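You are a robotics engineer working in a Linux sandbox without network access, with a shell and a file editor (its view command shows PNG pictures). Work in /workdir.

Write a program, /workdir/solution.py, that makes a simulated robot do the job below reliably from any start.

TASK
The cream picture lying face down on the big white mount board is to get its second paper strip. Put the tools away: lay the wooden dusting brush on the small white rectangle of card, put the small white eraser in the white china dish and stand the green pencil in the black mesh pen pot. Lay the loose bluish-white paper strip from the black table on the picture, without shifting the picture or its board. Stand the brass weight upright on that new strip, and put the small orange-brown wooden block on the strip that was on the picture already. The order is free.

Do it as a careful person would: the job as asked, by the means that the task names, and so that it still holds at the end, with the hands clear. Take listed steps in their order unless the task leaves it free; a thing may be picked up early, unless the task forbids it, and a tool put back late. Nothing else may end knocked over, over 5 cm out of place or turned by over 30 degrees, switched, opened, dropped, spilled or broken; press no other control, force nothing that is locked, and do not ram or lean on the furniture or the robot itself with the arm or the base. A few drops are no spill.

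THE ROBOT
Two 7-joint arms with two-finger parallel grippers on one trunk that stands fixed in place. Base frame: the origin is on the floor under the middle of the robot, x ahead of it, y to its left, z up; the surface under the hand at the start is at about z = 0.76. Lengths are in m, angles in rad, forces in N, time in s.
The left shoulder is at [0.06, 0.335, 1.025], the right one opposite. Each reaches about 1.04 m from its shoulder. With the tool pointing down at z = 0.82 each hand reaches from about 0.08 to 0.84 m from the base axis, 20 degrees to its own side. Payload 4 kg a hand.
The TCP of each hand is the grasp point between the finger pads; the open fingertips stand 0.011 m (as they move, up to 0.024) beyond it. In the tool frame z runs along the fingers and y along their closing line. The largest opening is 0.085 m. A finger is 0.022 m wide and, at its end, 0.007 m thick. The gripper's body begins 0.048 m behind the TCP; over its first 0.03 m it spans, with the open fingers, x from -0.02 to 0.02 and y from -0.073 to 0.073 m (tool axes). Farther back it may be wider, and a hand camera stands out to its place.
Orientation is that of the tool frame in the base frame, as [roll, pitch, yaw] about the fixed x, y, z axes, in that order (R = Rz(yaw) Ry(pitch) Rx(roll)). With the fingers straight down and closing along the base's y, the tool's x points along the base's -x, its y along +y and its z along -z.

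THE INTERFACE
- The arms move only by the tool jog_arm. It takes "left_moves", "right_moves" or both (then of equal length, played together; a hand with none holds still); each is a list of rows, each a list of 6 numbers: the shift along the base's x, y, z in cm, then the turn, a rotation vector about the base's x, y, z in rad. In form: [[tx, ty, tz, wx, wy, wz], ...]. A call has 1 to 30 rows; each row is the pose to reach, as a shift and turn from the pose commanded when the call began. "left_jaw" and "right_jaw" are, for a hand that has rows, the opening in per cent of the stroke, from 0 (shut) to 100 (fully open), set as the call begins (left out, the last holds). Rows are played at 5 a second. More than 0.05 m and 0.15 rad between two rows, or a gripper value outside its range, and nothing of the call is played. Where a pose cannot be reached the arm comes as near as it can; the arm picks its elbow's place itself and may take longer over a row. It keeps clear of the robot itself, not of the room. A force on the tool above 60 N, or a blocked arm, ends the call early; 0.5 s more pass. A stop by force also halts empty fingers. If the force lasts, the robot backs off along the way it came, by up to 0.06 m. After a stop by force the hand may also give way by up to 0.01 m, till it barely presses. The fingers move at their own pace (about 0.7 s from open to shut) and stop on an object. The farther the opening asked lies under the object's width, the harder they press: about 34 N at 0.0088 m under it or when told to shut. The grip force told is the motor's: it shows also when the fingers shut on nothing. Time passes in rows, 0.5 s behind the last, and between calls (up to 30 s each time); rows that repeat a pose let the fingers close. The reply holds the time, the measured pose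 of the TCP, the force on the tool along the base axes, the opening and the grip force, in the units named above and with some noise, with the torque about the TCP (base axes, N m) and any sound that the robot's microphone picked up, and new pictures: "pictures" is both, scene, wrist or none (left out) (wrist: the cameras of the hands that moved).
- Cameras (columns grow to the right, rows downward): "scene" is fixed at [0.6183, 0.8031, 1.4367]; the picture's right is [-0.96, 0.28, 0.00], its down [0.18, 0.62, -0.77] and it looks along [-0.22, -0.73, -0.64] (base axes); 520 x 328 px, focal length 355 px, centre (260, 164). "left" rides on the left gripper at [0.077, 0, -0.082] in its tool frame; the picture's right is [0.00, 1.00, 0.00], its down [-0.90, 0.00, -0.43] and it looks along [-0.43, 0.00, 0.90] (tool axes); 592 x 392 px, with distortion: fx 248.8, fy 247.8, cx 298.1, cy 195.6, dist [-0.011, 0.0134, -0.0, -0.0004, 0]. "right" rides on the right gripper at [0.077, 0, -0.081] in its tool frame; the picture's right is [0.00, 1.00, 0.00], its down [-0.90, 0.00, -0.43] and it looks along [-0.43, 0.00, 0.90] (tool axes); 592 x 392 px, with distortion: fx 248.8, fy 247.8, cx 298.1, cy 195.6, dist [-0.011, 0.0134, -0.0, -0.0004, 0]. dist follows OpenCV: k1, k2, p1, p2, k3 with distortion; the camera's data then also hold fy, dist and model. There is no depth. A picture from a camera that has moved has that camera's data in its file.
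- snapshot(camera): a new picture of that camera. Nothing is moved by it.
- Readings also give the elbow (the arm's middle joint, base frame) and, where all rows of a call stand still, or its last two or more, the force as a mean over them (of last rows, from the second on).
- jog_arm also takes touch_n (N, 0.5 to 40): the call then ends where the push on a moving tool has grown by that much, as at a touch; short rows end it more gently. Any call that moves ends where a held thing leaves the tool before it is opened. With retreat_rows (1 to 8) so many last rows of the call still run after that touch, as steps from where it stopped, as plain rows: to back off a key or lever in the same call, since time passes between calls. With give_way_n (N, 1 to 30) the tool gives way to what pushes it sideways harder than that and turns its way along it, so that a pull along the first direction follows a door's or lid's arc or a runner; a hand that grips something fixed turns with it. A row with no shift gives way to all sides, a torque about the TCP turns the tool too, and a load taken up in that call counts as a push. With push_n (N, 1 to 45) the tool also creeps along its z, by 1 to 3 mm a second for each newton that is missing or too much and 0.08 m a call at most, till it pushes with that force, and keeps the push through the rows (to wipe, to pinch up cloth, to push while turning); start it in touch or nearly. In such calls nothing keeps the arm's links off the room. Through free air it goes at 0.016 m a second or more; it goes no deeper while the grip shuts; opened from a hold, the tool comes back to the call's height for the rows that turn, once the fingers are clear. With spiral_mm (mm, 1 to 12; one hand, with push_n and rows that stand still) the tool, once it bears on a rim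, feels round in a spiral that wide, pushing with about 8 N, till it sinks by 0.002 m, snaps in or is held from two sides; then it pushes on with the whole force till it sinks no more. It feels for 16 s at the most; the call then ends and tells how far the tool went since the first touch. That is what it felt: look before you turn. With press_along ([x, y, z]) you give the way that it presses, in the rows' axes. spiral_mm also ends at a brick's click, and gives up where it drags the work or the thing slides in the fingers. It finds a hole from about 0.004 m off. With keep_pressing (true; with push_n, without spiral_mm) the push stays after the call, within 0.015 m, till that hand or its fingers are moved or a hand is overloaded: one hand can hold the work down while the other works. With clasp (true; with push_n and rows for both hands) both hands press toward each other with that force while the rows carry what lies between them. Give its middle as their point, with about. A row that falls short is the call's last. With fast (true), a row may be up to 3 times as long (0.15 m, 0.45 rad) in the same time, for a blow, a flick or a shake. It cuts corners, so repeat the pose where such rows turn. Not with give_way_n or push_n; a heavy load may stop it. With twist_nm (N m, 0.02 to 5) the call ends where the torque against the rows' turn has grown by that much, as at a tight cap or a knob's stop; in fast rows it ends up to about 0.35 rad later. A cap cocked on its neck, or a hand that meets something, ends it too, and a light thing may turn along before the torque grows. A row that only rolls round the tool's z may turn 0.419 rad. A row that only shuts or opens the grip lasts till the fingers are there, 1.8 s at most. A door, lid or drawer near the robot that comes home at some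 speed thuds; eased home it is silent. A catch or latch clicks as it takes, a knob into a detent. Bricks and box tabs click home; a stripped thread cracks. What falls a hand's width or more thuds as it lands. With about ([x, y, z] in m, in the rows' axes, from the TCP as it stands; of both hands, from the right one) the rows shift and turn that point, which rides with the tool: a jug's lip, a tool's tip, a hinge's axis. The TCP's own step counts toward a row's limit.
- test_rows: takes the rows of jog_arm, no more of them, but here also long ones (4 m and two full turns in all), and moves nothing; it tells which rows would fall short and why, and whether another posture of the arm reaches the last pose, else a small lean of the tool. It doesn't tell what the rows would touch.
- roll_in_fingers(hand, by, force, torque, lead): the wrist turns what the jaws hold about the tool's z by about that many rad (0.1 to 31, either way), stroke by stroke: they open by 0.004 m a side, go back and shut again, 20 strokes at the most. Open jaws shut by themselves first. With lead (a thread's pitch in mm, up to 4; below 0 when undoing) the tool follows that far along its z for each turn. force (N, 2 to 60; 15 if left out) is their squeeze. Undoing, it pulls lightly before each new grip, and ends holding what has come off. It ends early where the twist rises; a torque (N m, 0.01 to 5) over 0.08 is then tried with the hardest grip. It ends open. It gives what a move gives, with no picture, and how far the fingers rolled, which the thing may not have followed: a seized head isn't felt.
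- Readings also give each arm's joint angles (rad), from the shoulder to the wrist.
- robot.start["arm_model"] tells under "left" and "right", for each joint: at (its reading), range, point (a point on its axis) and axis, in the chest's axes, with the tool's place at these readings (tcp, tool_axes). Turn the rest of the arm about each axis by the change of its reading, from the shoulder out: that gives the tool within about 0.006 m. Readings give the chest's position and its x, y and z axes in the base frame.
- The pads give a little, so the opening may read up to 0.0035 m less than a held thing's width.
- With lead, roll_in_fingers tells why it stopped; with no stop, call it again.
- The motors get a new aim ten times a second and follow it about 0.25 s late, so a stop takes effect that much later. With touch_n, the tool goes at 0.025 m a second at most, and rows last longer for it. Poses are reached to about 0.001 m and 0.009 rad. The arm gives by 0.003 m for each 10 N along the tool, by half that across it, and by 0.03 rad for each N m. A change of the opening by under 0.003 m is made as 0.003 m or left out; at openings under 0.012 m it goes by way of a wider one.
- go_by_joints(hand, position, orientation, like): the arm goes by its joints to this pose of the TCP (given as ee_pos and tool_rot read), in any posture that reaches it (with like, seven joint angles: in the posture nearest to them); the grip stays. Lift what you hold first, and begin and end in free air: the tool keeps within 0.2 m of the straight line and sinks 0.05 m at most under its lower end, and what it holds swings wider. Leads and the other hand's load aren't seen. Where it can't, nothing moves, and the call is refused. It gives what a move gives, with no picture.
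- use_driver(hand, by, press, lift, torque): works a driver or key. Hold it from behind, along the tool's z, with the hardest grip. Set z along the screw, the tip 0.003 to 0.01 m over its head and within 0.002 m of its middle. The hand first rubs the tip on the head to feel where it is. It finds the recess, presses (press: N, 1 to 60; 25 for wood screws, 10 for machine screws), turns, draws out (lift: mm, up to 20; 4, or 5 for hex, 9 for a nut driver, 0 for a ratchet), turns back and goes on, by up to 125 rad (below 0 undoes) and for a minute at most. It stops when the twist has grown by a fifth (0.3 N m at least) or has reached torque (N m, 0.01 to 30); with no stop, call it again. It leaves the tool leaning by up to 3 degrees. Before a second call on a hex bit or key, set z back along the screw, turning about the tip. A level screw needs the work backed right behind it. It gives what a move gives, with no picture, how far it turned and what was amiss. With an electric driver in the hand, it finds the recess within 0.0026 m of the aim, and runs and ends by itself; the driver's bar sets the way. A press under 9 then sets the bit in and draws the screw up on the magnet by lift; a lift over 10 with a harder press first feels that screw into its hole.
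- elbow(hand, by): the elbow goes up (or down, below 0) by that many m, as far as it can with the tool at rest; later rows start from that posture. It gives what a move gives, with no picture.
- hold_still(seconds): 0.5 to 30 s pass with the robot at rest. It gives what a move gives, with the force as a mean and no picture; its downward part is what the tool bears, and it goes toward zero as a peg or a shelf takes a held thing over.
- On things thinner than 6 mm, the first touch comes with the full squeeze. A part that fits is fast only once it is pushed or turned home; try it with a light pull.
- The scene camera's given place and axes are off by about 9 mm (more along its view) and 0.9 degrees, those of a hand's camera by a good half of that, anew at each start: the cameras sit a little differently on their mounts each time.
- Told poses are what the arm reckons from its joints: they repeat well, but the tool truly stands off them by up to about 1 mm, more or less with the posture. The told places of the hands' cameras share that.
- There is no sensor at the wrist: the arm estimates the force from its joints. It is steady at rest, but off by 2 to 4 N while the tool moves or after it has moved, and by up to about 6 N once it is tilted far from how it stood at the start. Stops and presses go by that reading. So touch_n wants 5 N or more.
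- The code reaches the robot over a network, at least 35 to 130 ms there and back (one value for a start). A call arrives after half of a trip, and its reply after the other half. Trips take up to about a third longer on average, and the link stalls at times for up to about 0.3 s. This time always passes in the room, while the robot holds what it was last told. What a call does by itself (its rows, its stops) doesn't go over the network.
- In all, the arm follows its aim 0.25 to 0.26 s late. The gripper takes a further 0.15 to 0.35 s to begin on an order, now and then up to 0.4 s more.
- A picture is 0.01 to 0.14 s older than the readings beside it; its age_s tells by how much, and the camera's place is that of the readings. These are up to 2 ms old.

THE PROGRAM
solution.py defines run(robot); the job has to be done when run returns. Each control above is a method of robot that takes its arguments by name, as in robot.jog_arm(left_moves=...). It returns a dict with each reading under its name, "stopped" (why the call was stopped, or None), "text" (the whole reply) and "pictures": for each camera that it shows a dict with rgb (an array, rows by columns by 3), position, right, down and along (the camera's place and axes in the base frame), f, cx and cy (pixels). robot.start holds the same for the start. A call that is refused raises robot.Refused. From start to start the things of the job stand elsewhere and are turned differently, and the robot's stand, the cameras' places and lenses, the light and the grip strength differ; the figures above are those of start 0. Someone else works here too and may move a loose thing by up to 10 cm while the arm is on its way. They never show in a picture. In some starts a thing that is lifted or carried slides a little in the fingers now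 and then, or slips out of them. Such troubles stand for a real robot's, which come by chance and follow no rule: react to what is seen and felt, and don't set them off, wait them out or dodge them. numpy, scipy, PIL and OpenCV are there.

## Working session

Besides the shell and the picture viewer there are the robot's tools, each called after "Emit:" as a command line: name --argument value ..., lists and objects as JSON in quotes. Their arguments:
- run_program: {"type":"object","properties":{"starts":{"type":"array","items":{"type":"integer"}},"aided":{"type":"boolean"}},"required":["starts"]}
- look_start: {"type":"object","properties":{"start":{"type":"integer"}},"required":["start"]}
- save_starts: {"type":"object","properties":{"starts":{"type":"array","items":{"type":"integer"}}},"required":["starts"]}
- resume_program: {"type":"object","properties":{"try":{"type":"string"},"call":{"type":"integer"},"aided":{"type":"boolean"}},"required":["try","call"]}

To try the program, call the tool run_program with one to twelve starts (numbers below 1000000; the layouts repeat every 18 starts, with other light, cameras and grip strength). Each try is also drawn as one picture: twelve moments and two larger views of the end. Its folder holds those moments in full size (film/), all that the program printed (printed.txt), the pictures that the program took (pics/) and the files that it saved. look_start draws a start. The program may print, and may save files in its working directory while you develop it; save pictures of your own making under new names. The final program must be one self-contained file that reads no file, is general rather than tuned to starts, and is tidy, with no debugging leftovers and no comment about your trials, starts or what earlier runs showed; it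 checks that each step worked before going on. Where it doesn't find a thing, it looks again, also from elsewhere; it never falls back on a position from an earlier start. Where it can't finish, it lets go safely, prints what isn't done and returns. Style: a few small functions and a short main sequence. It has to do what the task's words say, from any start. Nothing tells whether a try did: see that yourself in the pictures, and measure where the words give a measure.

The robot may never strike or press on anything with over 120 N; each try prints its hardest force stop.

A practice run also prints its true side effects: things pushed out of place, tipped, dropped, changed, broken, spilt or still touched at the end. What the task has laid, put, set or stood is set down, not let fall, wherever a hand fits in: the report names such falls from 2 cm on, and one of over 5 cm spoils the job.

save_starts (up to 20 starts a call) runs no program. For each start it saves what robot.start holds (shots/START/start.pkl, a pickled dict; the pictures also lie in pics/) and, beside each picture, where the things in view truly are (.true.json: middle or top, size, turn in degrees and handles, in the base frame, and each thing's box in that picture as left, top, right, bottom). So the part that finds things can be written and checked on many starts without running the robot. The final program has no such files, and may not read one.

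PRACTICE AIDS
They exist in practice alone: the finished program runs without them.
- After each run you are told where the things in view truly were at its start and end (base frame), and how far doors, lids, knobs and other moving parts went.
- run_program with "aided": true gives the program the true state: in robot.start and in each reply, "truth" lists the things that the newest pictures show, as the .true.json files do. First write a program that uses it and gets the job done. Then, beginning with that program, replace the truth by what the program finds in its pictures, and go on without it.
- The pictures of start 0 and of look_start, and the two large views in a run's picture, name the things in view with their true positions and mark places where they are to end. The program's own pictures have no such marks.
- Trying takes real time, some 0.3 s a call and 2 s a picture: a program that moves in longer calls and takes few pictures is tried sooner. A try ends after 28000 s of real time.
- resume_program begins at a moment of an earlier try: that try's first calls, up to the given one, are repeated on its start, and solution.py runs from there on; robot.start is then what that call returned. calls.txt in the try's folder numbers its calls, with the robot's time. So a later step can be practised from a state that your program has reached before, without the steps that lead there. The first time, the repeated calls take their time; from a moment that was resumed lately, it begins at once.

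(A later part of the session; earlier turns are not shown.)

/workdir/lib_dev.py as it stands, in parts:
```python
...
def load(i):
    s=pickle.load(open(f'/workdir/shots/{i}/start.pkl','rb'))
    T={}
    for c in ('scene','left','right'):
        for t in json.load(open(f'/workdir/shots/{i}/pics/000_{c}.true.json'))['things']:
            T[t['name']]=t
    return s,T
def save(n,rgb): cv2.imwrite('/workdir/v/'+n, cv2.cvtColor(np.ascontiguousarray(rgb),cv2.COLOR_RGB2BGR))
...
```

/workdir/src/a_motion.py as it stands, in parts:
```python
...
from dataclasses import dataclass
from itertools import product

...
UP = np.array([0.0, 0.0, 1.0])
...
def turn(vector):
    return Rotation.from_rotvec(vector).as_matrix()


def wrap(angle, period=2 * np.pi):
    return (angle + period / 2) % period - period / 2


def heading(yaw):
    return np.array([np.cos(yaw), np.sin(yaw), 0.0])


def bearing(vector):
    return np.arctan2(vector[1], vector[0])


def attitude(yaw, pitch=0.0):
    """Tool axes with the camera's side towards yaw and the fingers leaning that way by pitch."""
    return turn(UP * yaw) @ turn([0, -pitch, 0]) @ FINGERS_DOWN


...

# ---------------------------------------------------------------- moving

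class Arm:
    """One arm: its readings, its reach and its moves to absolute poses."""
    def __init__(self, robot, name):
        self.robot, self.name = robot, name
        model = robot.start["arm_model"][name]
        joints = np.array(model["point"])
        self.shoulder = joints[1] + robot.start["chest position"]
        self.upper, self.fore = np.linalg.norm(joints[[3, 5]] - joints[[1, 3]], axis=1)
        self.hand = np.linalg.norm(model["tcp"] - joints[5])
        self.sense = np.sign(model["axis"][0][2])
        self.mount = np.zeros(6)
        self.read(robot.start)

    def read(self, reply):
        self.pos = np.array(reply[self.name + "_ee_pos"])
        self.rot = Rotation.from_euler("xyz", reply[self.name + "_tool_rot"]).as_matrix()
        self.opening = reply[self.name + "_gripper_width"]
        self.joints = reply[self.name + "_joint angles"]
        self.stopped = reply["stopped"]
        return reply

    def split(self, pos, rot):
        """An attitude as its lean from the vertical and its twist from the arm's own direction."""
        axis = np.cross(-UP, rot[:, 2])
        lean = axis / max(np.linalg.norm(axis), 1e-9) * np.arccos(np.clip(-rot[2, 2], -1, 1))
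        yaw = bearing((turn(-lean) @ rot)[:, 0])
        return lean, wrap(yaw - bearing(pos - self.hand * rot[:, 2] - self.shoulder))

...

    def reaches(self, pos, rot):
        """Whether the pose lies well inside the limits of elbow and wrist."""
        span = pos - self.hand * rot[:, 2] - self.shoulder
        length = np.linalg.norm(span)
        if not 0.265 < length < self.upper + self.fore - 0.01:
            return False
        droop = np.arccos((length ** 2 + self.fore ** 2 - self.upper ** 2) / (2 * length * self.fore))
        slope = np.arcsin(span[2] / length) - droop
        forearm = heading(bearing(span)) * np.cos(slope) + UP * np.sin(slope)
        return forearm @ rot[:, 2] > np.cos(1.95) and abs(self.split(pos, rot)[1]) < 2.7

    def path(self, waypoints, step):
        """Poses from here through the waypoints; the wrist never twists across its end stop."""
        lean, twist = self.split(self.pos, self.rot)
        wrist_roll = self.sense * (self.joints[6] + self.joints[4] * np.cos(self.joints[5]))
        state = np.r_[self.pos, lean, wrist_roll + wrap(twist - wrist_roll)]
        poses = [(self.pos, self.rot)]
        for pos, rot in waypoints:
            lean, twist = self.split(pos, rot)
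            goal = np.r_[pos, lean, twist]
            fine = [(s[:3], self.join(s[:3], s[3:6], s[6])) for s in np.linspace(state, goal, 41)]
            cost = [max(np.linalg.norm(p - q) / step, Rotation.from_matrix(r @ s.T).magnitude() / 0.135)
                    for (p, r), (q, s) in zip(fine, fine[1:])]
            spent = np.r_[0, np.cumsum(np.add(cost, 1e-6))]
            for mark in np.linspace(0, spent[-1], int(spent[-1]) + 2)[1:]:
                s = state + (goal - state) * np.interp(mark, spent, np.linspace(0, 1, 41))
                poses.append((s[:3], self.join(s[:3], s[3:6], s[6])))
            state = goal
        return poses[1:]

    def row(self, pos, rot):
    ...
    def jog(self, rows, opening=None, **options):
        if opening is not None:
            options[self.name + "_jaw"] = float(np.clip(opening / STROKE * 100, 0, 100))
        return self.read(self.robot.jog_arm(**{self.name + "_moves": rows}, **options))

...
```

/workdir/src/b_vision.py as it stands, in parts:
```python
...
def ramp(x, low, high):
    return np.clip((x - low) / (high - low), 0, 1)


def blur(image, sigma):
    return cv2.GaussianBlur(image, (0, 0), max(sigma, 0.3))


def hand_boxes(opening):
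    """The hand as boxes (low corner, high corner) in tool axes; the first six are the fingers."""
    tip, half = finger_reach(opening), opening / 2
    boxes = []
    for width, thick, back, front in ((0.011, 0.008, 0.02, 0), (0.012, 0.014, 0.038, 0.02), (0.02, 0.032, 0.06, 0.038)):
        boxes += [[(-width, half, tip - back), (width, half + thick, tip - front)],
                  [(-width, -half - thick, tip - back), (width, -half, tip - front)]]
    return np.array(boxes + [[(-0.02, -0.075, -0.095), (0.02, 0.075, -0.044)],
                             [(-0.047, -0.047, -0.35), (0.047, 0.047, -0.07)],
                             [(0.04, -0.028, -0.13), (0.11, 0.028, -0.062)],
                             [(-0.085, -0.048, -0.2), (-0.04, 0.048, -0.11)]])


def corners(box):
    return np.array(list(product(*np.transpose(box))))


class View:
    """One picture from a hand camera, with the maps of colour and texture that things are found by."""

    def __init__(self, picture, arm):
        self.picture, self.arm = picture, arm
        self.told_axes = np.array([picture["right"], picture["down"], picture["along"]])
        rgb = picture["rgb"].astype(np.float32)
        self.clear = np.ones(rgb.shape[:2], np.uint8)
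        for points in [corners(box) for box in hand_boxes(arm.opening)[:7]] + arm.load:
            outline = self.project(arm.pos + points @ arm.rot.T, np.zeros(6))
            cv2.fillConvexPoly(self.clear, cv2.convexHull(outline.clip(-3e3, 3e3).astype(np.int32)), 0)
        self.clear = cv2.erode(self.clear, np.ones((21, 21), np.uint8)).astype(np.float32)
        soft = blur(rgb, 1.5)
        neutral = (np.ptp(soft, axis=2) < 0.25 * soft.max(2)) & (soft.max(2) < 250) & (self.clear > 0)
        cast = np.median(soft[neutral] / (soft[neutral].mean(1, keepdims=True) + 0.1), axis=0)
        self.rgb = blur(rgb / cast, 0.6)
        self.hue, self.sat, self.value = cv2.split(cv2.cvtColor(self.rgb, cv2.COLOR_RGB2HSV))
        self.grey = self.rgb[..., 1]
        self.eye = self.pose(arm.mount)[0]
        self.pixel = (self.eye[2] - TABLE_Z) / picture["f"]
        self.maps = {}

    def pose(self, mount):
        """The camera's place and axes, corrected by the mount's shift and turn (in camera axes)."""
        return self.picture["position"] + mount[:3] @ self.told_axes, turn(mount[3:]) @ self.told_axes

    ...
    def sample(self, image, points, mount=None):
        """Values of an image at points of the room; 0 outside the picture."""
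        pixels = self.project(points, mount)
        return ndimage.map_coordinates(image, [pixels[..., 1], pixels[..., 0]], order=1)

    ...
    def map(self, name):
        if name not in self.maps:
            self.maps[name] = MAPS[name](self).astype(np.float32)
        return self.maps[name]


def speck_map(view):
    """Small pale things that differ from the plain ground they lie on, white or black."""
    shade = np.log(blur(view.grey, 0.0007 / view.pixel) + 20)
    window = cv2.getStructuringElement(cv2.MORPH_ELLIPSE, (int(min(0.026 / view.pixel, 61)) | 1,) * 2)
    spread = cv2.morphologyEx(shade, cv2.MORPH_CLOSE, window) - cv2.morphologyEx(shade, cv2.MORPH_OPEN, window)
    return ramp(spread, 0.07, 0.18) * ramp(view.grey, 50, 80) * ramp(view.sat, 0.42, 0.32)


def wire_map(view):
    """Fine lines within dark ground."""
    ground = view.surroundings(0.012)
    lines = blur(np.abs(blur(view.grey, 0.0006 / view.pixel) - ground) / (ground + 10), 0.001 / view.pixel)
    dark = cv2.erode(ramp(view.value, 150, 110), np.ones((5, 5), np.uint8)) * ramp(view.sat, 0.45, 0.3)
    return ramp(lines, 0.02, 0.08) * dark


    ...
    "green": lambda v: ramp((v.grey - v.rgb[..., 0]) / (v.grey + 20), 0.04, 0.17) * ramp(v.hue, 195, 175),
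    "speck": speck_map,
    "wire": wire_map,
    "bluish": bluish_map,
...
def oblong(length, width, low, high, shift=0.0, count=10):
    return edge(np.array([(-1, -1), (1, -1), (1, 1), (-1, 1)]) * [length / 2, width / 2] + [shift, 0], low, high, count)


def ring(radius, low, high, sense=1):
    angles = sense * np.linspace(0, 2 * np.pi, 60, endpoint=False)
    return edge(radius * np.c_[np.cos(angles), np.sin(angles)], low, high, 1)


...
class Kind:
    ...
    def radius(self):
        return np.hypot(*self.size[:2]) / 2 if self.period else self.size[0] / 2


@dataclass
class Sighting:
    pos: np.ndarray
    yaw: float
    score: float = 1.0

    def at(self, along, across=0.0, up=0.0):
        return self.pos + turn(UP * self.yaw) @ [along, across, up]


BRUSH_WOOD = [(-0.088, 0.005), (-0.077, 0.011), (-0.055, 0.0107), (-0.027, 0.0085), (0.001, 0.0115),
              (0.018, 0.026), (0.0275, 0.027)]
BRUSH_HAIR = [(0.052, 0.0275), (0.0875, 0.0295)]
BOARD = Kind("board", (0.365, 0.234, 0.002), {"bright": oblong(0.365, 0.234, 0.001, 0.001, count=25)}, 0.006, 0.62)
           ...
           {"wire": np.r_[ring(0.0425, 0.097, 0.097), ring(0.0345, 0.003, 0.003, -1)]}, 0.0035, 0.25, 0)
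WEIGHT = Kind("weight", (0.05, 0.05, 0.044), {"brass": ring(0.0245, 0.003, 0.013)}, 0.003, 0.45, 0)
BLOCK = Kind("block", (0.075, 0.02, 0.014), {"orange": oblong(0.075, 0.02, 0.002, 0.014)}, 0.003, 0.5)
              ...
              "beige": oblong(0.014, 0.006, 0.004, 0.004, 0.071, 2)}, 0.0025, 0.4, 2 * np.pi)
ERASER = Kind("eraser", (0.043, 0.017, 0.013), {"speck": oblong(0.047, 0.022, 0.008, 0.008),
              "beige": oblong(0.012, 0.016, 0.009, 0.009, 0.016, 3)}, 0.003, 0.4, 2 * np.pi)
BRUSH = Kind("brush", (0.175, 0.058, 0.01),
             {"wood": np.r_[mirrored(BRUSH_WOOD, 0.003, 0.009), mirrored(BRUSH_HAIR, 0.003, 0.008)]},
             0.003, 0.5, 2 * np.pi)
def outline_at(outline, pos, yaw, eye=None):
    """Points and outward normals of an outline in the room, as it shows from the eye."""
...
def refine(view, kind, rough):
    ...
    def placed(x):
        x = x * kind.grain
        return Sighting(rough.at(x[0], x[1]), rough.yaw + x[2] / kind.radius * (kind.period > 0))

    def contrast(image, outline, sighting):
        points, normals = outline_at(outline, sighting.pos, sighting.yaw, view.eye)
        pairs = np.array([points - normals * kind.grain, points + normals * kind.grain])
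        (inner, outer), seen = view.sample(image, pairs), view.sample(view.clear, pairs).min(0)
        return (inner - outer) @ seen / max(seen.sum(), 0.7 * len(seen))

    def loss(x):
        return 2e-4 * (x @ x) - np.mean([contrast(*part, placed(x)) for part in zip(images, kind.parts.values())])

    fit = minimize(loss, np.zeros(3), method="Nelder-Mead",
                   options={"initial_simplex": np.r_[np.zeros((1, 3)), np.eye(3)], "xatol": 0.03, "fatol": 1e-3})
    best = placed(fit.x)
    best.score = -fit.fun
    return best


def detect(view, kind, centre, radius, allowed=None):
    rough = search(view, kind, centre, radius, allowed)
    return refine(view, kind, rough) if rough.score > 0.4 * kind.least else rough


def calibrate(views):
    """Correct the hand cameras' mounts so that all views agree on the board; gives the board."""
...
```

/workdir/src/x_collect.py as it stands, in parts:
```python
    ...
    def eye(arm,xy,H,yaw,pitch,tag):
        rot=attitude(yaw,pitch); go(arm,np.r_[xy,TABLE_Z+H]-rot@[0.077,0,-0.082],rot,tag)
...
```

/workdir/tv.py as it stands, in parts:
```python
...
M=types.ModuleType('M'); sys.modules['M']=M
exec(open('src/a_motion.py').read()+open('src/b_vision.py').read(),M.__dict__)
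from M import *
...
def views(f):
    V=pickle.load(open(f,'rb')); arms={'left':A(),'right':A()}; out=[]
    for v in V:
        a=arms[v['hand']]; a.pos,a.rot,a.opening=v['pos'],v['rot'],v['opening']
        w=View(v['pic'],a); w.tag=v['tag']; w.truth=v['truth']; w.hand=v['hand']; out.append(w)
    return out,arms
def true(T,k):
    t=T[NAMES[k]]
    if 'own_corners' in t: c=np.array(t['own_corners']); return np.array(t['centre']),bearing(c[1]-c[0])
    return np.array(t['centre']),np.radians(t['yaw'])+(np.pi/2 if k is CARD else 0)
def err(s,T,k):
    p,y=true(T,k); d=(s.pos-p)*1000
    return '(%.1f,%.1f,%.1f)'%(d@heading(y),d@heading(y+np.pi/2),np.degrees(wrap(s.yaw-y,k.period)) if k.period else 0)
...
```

View /workdir/v/m.png

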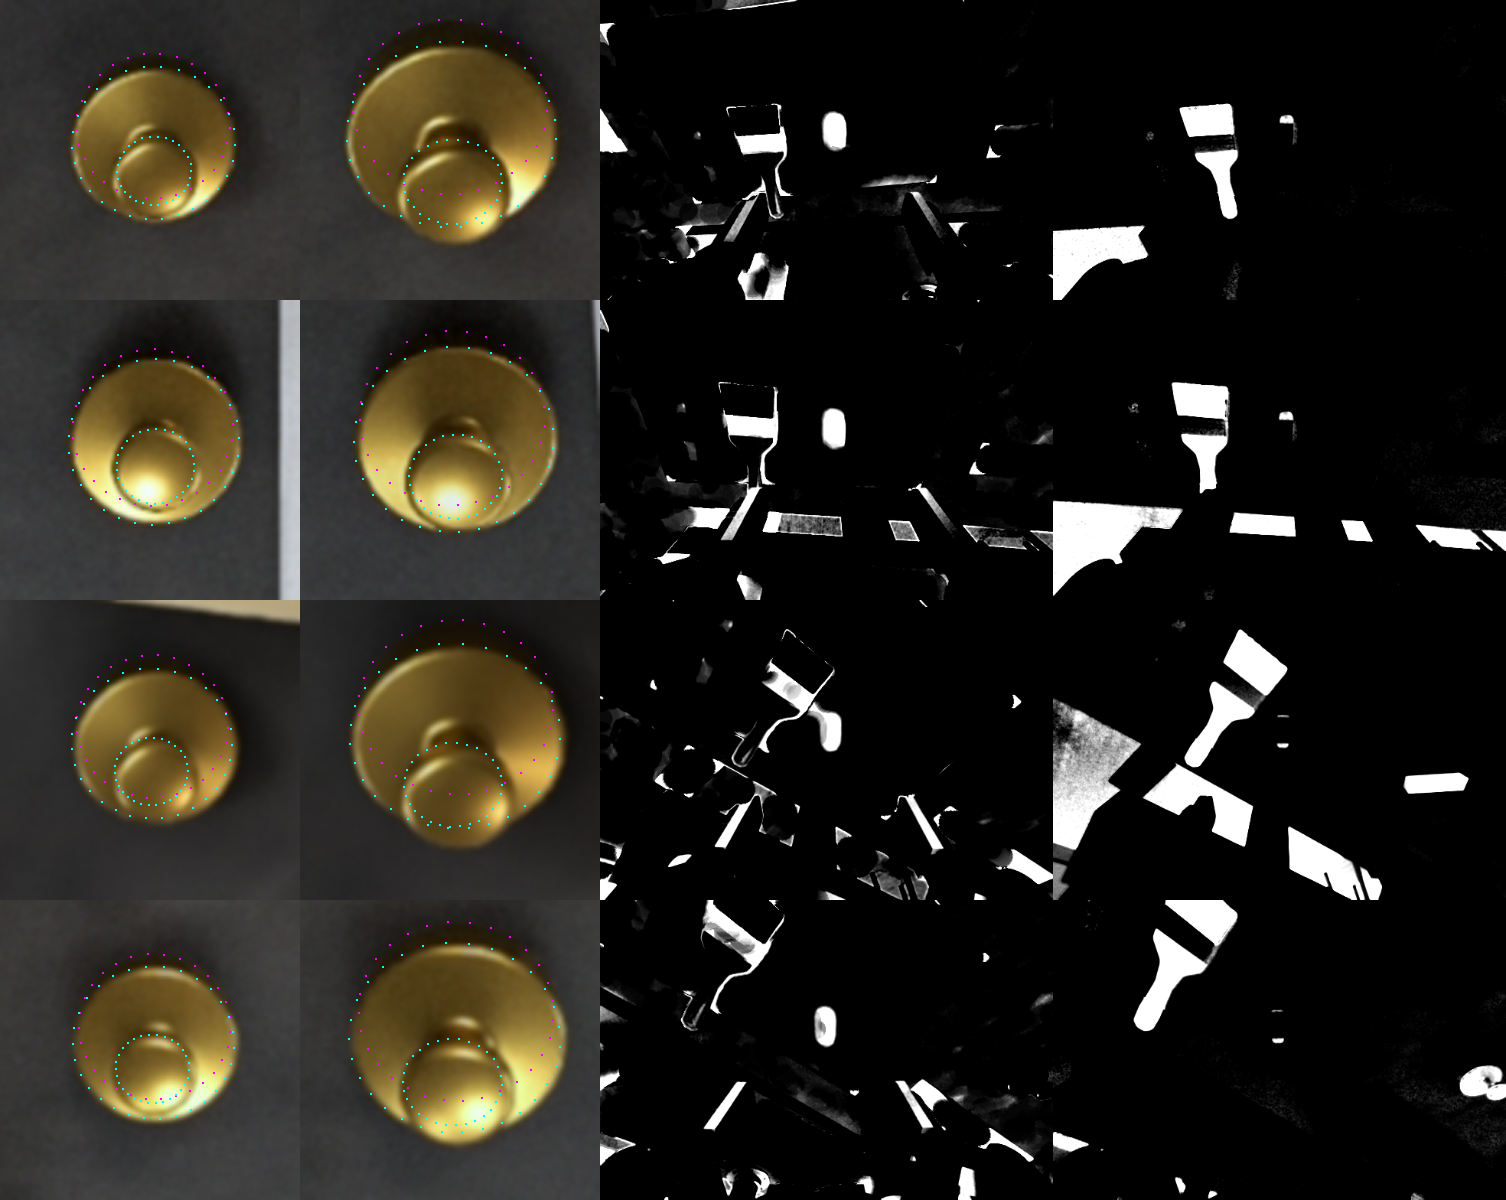

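```bash
cd /workdir; python3 - <<'E'
s=open('src/b_vision.py').read()
s=s.replace('ring(0.0245, 0.003, 0.013)','ring(0.0245, 0.017, 0.017)')
s=s.replace('''{"speck": oblong(0.047, 0.022, 0.008, 0.008),
              "beige": oblong(0.012, 0.016, 0.009, 0.009, 0.016, 3)}, 0.003, 0.4, 2 * np.pi)''','''{"speck": oblong(0.045, 0.02, 0.001, 0.01)}, 0.0035, 0.5)''')
s=s.replace('''    score: float = 1.0

    def at(self, along, across=0.0, up=0.0):
        return self.pos + turn(UP * self.yaw) @ [along, across, up]
''','''    score: float = 1.0
    seen: float = 1.0

    def at(self, along, across=0.0, up=0.0):
        return self.pos + turn(UP * self.yaw) @ [along, across, up]

    def offset(self, points):
        return (points - self.pos) @ turn(UP * self.yaw)
''')
s=s.replace('''        return np.hypot(*self.size[:2]) / 2 if self.period else self.size[0] / 2
''','''        return np.hypot(*self.size[:2]) / 2 if self.period else self.size[0] / 2

    def outside(self, place, points):
        """How far points lie outside the thing's footprint."""
        flat = np.abs(place.offset(points)[..., :2])
        if not self.period:
            return np.linalg.norm(flat, axis=-1) - self.radius
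        return (flat - np.divide(self.size[:2], 2)).max(-1)
''')
a=s.index('    def contrast(image'); b=s.index('def detect(')
s=s[:a]+'''    def contrast(image, outline, sighting):
        points, normals = outline_at(outline, sighting.pos, sighting.yaw, view.eye)
        pairs = np.array([points - normals * kind.grain, points + normals * kind.grain])
        (inner, outer), seen = view.sample(image, pairs), view.sample(view.clear, pairs).min(0)
        return np.mean((inner - outer) * seen), seen.mean()

    def rating(x):
        return np.mean([contrast(*part, placed(x)) for part in zip(images, kind.parts.values())], axis=0)

    fit = minimize(lambda x: 2e-4 * (x @ x) - rating(x)[0], np.zeros(3), method="Nelder-Mead",
                   options={"initial_simplex": np.r_[np.zeros((1, 3)), np.eye(3)], "xatol": 0.03, "fatol": 1e-3})
    best = placed(fit.x)
    best.score, best.seen = rating(fit.x)
    return best


'''+s[b:]
# the hand's shape moves to the motion part
a=s.index('def hand_boxes'); b=s.index('class View')
shape=s[a:b]; s=s[:a]+s[b:]
s=s.replace("for points in [corners(box) for box in hand_boxes(arm.opening)[:7]] + arm.load:","for points in [lattice(box) for box in hand_boxes(arm.opening)[:7]] + arm.load:")
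open('src/b_vision.py','w').write(s)

m=open('src/a_motion.py').read()
shape=shape[:shape.index('def corners')]+'''def lattice(box):
    """Points that fill a box, at most 2 cm apart."""
    return np.array(list(product(*(np.linspace(a, b, int((b - a) / 0.02) + 2) for a, b in zip(*box)))))


@cache
def hand_points(opening):
    return np.concatenate([lattice(box) for box in hand_boxes(opening)])


'''
m=m.replace('# ---------------------------------------------------------------- moving',shape+'# ---------------------------------------------------------------- moving')
m=m.replace('from itertools import product','from functools import cache\nfrom itertools import product')
m=m.replace('''        self.mount = np.zeros(6)
''','''        self.side = np.sign(self.shoulder[1])
        self.mount = np.zeros(6)
        self.load = []
''')
a=m.index('    def reaches'); b=m.index('    def path')
m=m[:a]+'''    def within_reach(self, pos, rot):
        """The place nearest to pos at which the arm is neither stretched, folded up nor bent backwards."""
        span = pos - self.hand * rot[:, 2] - self.shoulder
        out, height = np.hypot(*span[:2]), span[2]
        folded, stretched = np.sqrt(np.maximum(np.square([0.26, self.upper + self.fore - 0.008]) - height ** 2, 0))
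        upright = 0.12 * self.upper + np.sqrt(max(self.fore ** 2 - (0.993 * self.upper - height) ** 2, 0))
        return pos + heading(bearing(span)) * (np.clip(out, max(folded, upright), stretched) - out)

    def posture(self, pos, rot):
        """Joint angles for a pose, with the elbow straight above the line from shoulder to wrist."""
        span = pos - self.hand * rot[:, 2] - self.shoulder
        cosine = (span @ span - self.upper ** 2 - self.fore ** 2) / (2 * self.upper * self.fore)
        elbow = np.arccos(np.clip(cosine, -1, 1))
        lift = np.arctan2(np.hypot(*span[:2]), span[2]) - np.angle(self.upper + self.fore * np.exp(1j * elbow))
        wrist = (turn(UP * bearing(span)) @ turn([0, lift + elbow, 0])).T @ rot @ turn(UP * np.pi)
        swivel = wrap(bearing(wrist[:, 2]), np.pi)
        wrist = turn(-UP * swivel) @ wrist
        bend, roll = np.arctan2(wrist[0, 2], wrist[2, 2]), np.arctan2(wrist[1, 0], wrist[1, 1])
        return np.array([-bearing(span), lift, 0, elbow, swivel, bend, roll]) * np.resize([-self.sense, 1], 7)

    def reaches(self, pos, rot):
        return (np.allclose(self.within_reach(pos, rot), pos) and abs(self.split(pos, rot)[1]) < 2.7
                and (np.abs(self.posture(pos, rot)[5:]) < [1.95, 2.8]).all())

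'''+m[b:]
m=m.replace('''        return poses[1:]
''','''        return [(self.within_reach(pos, rot), rot) for pos, rot in poses[1:]]
''')
m+='''
    def grip(self, opening):
        self.jog([[0] * 6], opening)

    def swing(self, pos, rot):
        """Go by the joints into the usual posture for a pose."""
        self.read(self.robot.go_by_joints(hand=self.name, position=pos.tolist(), like=self.posture(pos, rot).tolist(),
                                          orientation=Rotation.from_matrix(rot).as_euler("xyz").tolist()))
'''
open('src/a_motion.py','w').write(m)
E
cat > tik.py <<'E'
from tv import *
from lib_dev import load
s,T=load(0)
class Rb: start=s
def fk(m,q):
    R=np.eye(3); t=np.zeros(3)
    for p,a,d in zip(m['point'],m['axis'],q-np.array(m['at'])):
        r=turn(np.array(a)/np.linalg.norm(a)*d); t=R@(np.array(p)-r@p)+t; R=R@r
    return R@m['tcp']+t+s['chest position'], R@np.array(m['tool_axes']).T
rng=np.random.default_rng(0)
for h in('left','right'):
    a=Arm(Rb,h); E=[]
    for i in range(500):
        p=np.array([rng.uniform(.3,.9),rng.uniform(-.4,.5),rng.uniform(.78,1.0)]); r=attitude(rng.uniform(-3,3),rng.uniform(-1.3,1.3))
        if a.reaches(p,r):
            P,R=fk(s['arm_model'][h],a.posture(p,r)); E.append([np.linalg.norm(P-p),Rotation.from_matrix(R@r.T).magnitude()])
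    print(h,len(E),np.max(E,0),a.posture(a.pos,a.rot).round(2),a.joints)
E
python3 tik.py;  python3 tv.py runs/008_start{0,8}/views.pkl > v/o1.txt & python3 tv.py runs/008_start{17,6}/views.pkl > v/o2.txt; wait; cat v/o1.txt v/o2.txt | grep -E "eraser|weight|loose"
```

```text
left 213 [0.00684646 0.00013192] [ 0.31  0.11  0.    1.55 -0.    1.49  2.83] [-0.049, 0.12, -0.393, 1.539, 0.045, 1.491, 2.798]
right 189 [0.00671255 0.00034223] [ 0.51  0.29 -0.    1.27  0.    1.58  2.63] [0.232, 0.318, -0.389, 1.258, 0.12, 1.587, 2.541]
  loose strip 0.53  0.93+ 0.79+ 0.54  0.24  0.05  0.44  0.24  0.7s  close 0.84 (-0.1,-0.2,-0.1)
  weight     0.42+ 0.46+ 0.56+ 0.66+ 0.15  0.58+ 0.66+ 0.15+ 0.2s  close 0.82 (0.6,-0.1,0.0) close 0.74 (1.2,0.2,0.0)
  eraser     0.60+ 0.67+ 0.53! 0.53+ 0.70+ 0.22  0.57+ 0.32  0.3s  close 0.60 (-0.2,-4.4,7.0) close 0.42 (-16.8,82.7,-83.0)
  loose strip 0.51  0.82+ 0.85+ 0.31  0.23  0.39  0.40  0.20  0.7s  close 0.50 (0.2,0.5,0.0)
  weight     0.31+ 0.36+ 0.15  0.72+ 0.15  0.74+ 0.77+ 0.57+ 0.1s  close 0.76 (-0.4,0.6,0.0) close 0.81 (-0.1,0.8,0.0)
  eraser     0.58! 0.74+ 0.60! 0.59+ 0.75+ 0.24  0.70+ 0.35  0.4s  close 0.63 (0.1,-3.9,5.9) close 0.59 (2.8,104.9,86.0)
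  loose strip 0.42  0.80+ 0.76+ 0.56  0.24  0.36  0.41  0.57+ 0.7s  close 0.84 (1.0,0.2,0.1)
  weight     0.20  0.49+ 0.50+ 0.70+ 0.13  0.67+ 0.34+ 0.66+ 0.2s  close 0.84 (-1.0,-1.3,0.0) close 0.77 (-1.5,-0.9,0.0)
  eraser     0.48+ 0.43  0.42  0.61! 0.73+ 0.59+ 0.56+ 0.36  0.3s  close 0.63 (0.9,3.8,-1.1) close 0.58 (-54.6,-51.0,53.9)
  loose strip 0.57  0.87+ 0.58+ 0.50  0.23  0.35  0.43  0.36  0.7s  close 0.84 (0.6,0.6,0.1)
  weight     0.14  0.73+ 0.71+ 0.61+ 0.12  0.00  0.15  0.39+ 0.2s  close 0.70 (0.4,0.8,0.0) close 0.70 (1.1,1.4,0.0)
  eraser     0.44  0.58+ 0.32  0.53! 0.35  0.23  0.54+ 0.32  0.4s  close 0.64 (-0.5,3.0,0.4) close 0.62 (-92.5,-84.4,52.4)
```

```bash
cd /workdir; python3 - <<'E'
s=open('src/b_vision.py').read()
a=s.index('def speck_map'); b=s.index('def wire_map')
s=s[:a]+'''def speck_map(view, size):
    """Small pale things that stand out of the ground round them, once dark marks up to that size are filled."""
    def smoothed(operation, width):
        window = cv2.getStructuringElement(cv2.MORPH_ELLIPSE, (int(min(width / view.pixel, 81)) | 1,) * 2)
        return cv2.morphologyEx(shade, operation, window)

    shade = np.log(blur(view.grey, 0.0007 / view.pixel) + 20)
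    spread = smoothed(cv2.MORPH_CLOSE, size) - smoothed(cv2.MORPH_OPEN, 0.03)
    return ramp(spread, 0.06, 0.18) * ramp(view.grey, 50, 80) * ramp(view.sat, 0.42, 0.32)


'''+s[b:]
s=s.replace('''    "speck": speck_map,
''','''    "speck": lambda v: speck_map(v, 0.035),
    "sleeve": lambda v: speck_map(v, 0.0),
''')
s=s.replace('''{"speck": oblong(0.045, 0.02, 0.001, 0.01)}, 0.0035, 0.5)''','''{"speck": oblong(0.048, 0.024, 0.004, 0.008),
              "sleeve": oblong(0.038, 0.018, 0.013, 0.013)}, 0.0025, 0.35)''')
open('src/b_vision.py','w').write(s)
E
cat > te.py <<'E'
from tv import *
rows=[]
for s in (0,8,17,6):
    V,arms=views(f'runs/008_start{s}/views.pkl'); b=calibrate([v for v in V if v.tag.startswith('s')]); T=V[-1].truth; p,y=true(T,ERASER); r=[];r2=[]
    bp,by=true(T,BRUSH); br=Sighting(bp,by); o=''
    for v in V:
        if v.tag in('eraser','sv_side','sv_board','flat dusting brush') or (v.tag in('sv_near','start') and v.hand=='left'):
            g=np.arange(-0.045,0.045,0.0006); P=np.stack(np.meshgrid(p[0]+g,p[1]+g,[0.77],indexing='ij'),-1)[:,:,0]
            r.append(np.dstack([v.sample(v.map(c),P)*255 for c in ('speck','sleeve','sleeve')]).clip(0,255).astype('u1'))
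            ok=lambda q:(BOARD.outside(b,q)<0.03)&(BRUSH.outside(br,q)>0)
            d=detect(v,ERASER,p,0.2,ok); f=detect(v,ERASER,p,0.2,lambda q:ok(q)&(np.linalg.norm(q-p,axis=-1)>0.035))
            o+=' %.2f%s/%.2f'%(d.score,err(d,T,ERASER),f.score)
    print(o); rows.append(np.hstack(r))
save('m.png',np.vstack(rows))
E
python3 te.py
```

```text
 0.52(-2.4,-1.1,1.3)/0.18 0.50(-2.6,-0.4,-0.7)/0.21 0.65(-2.5,-0.4,1.4)/0.19 0.40(-0.7,-0.0,1.8)/0.25 0.45(-0.5,-0.7,-0.8)/0.19 0.43(0.1,-0.9,-2.6)/0.19 0.62(-1.3,-0.6,1.0)/0.22
 0.57(-3.0,0.0,1.7)/0.19 0.55(-2.7,-1.1,-1.3)/0.20 0.62(-1.9,0.5,1.1)/0.18 0.42(-1.8,-6.5,5.6)/0.27 0.49(-0.2,-0.9,0.2)/0.07 0.45(0.3,-1.2,-1.4)/0.23 0.59(-0.8,-0.1,0.2)/0.17
 0.24(-179.1,67.6,40.8)/0.24 0.27(0.7,1.3,1.4)/0.20 0.57(-0.3,0.6,-0.8)/0.19 0.25(1.1,3.9,-3.4)/0.24 0.48(-1.7,2.4,0.6)/0.22 0.50(-2.4,2.4,0.8)/0.20 0.56(-1.2,1.9,0.4)/0.26
 0.49(-1.5,0.6,0.7)/0.20 0.38(-0.2,1.7,2.7)/0.21 0.10(-14.9,-11.0,77.1)/0.20 0.40(-2.0,1.4,4.8)/0.22 0.51(-1.9,1.9,1.7)/0.20 0.55(-2.3,2.3,1.6)/0.20 0.59(-2.6,1.7,2.8)/0.19
```

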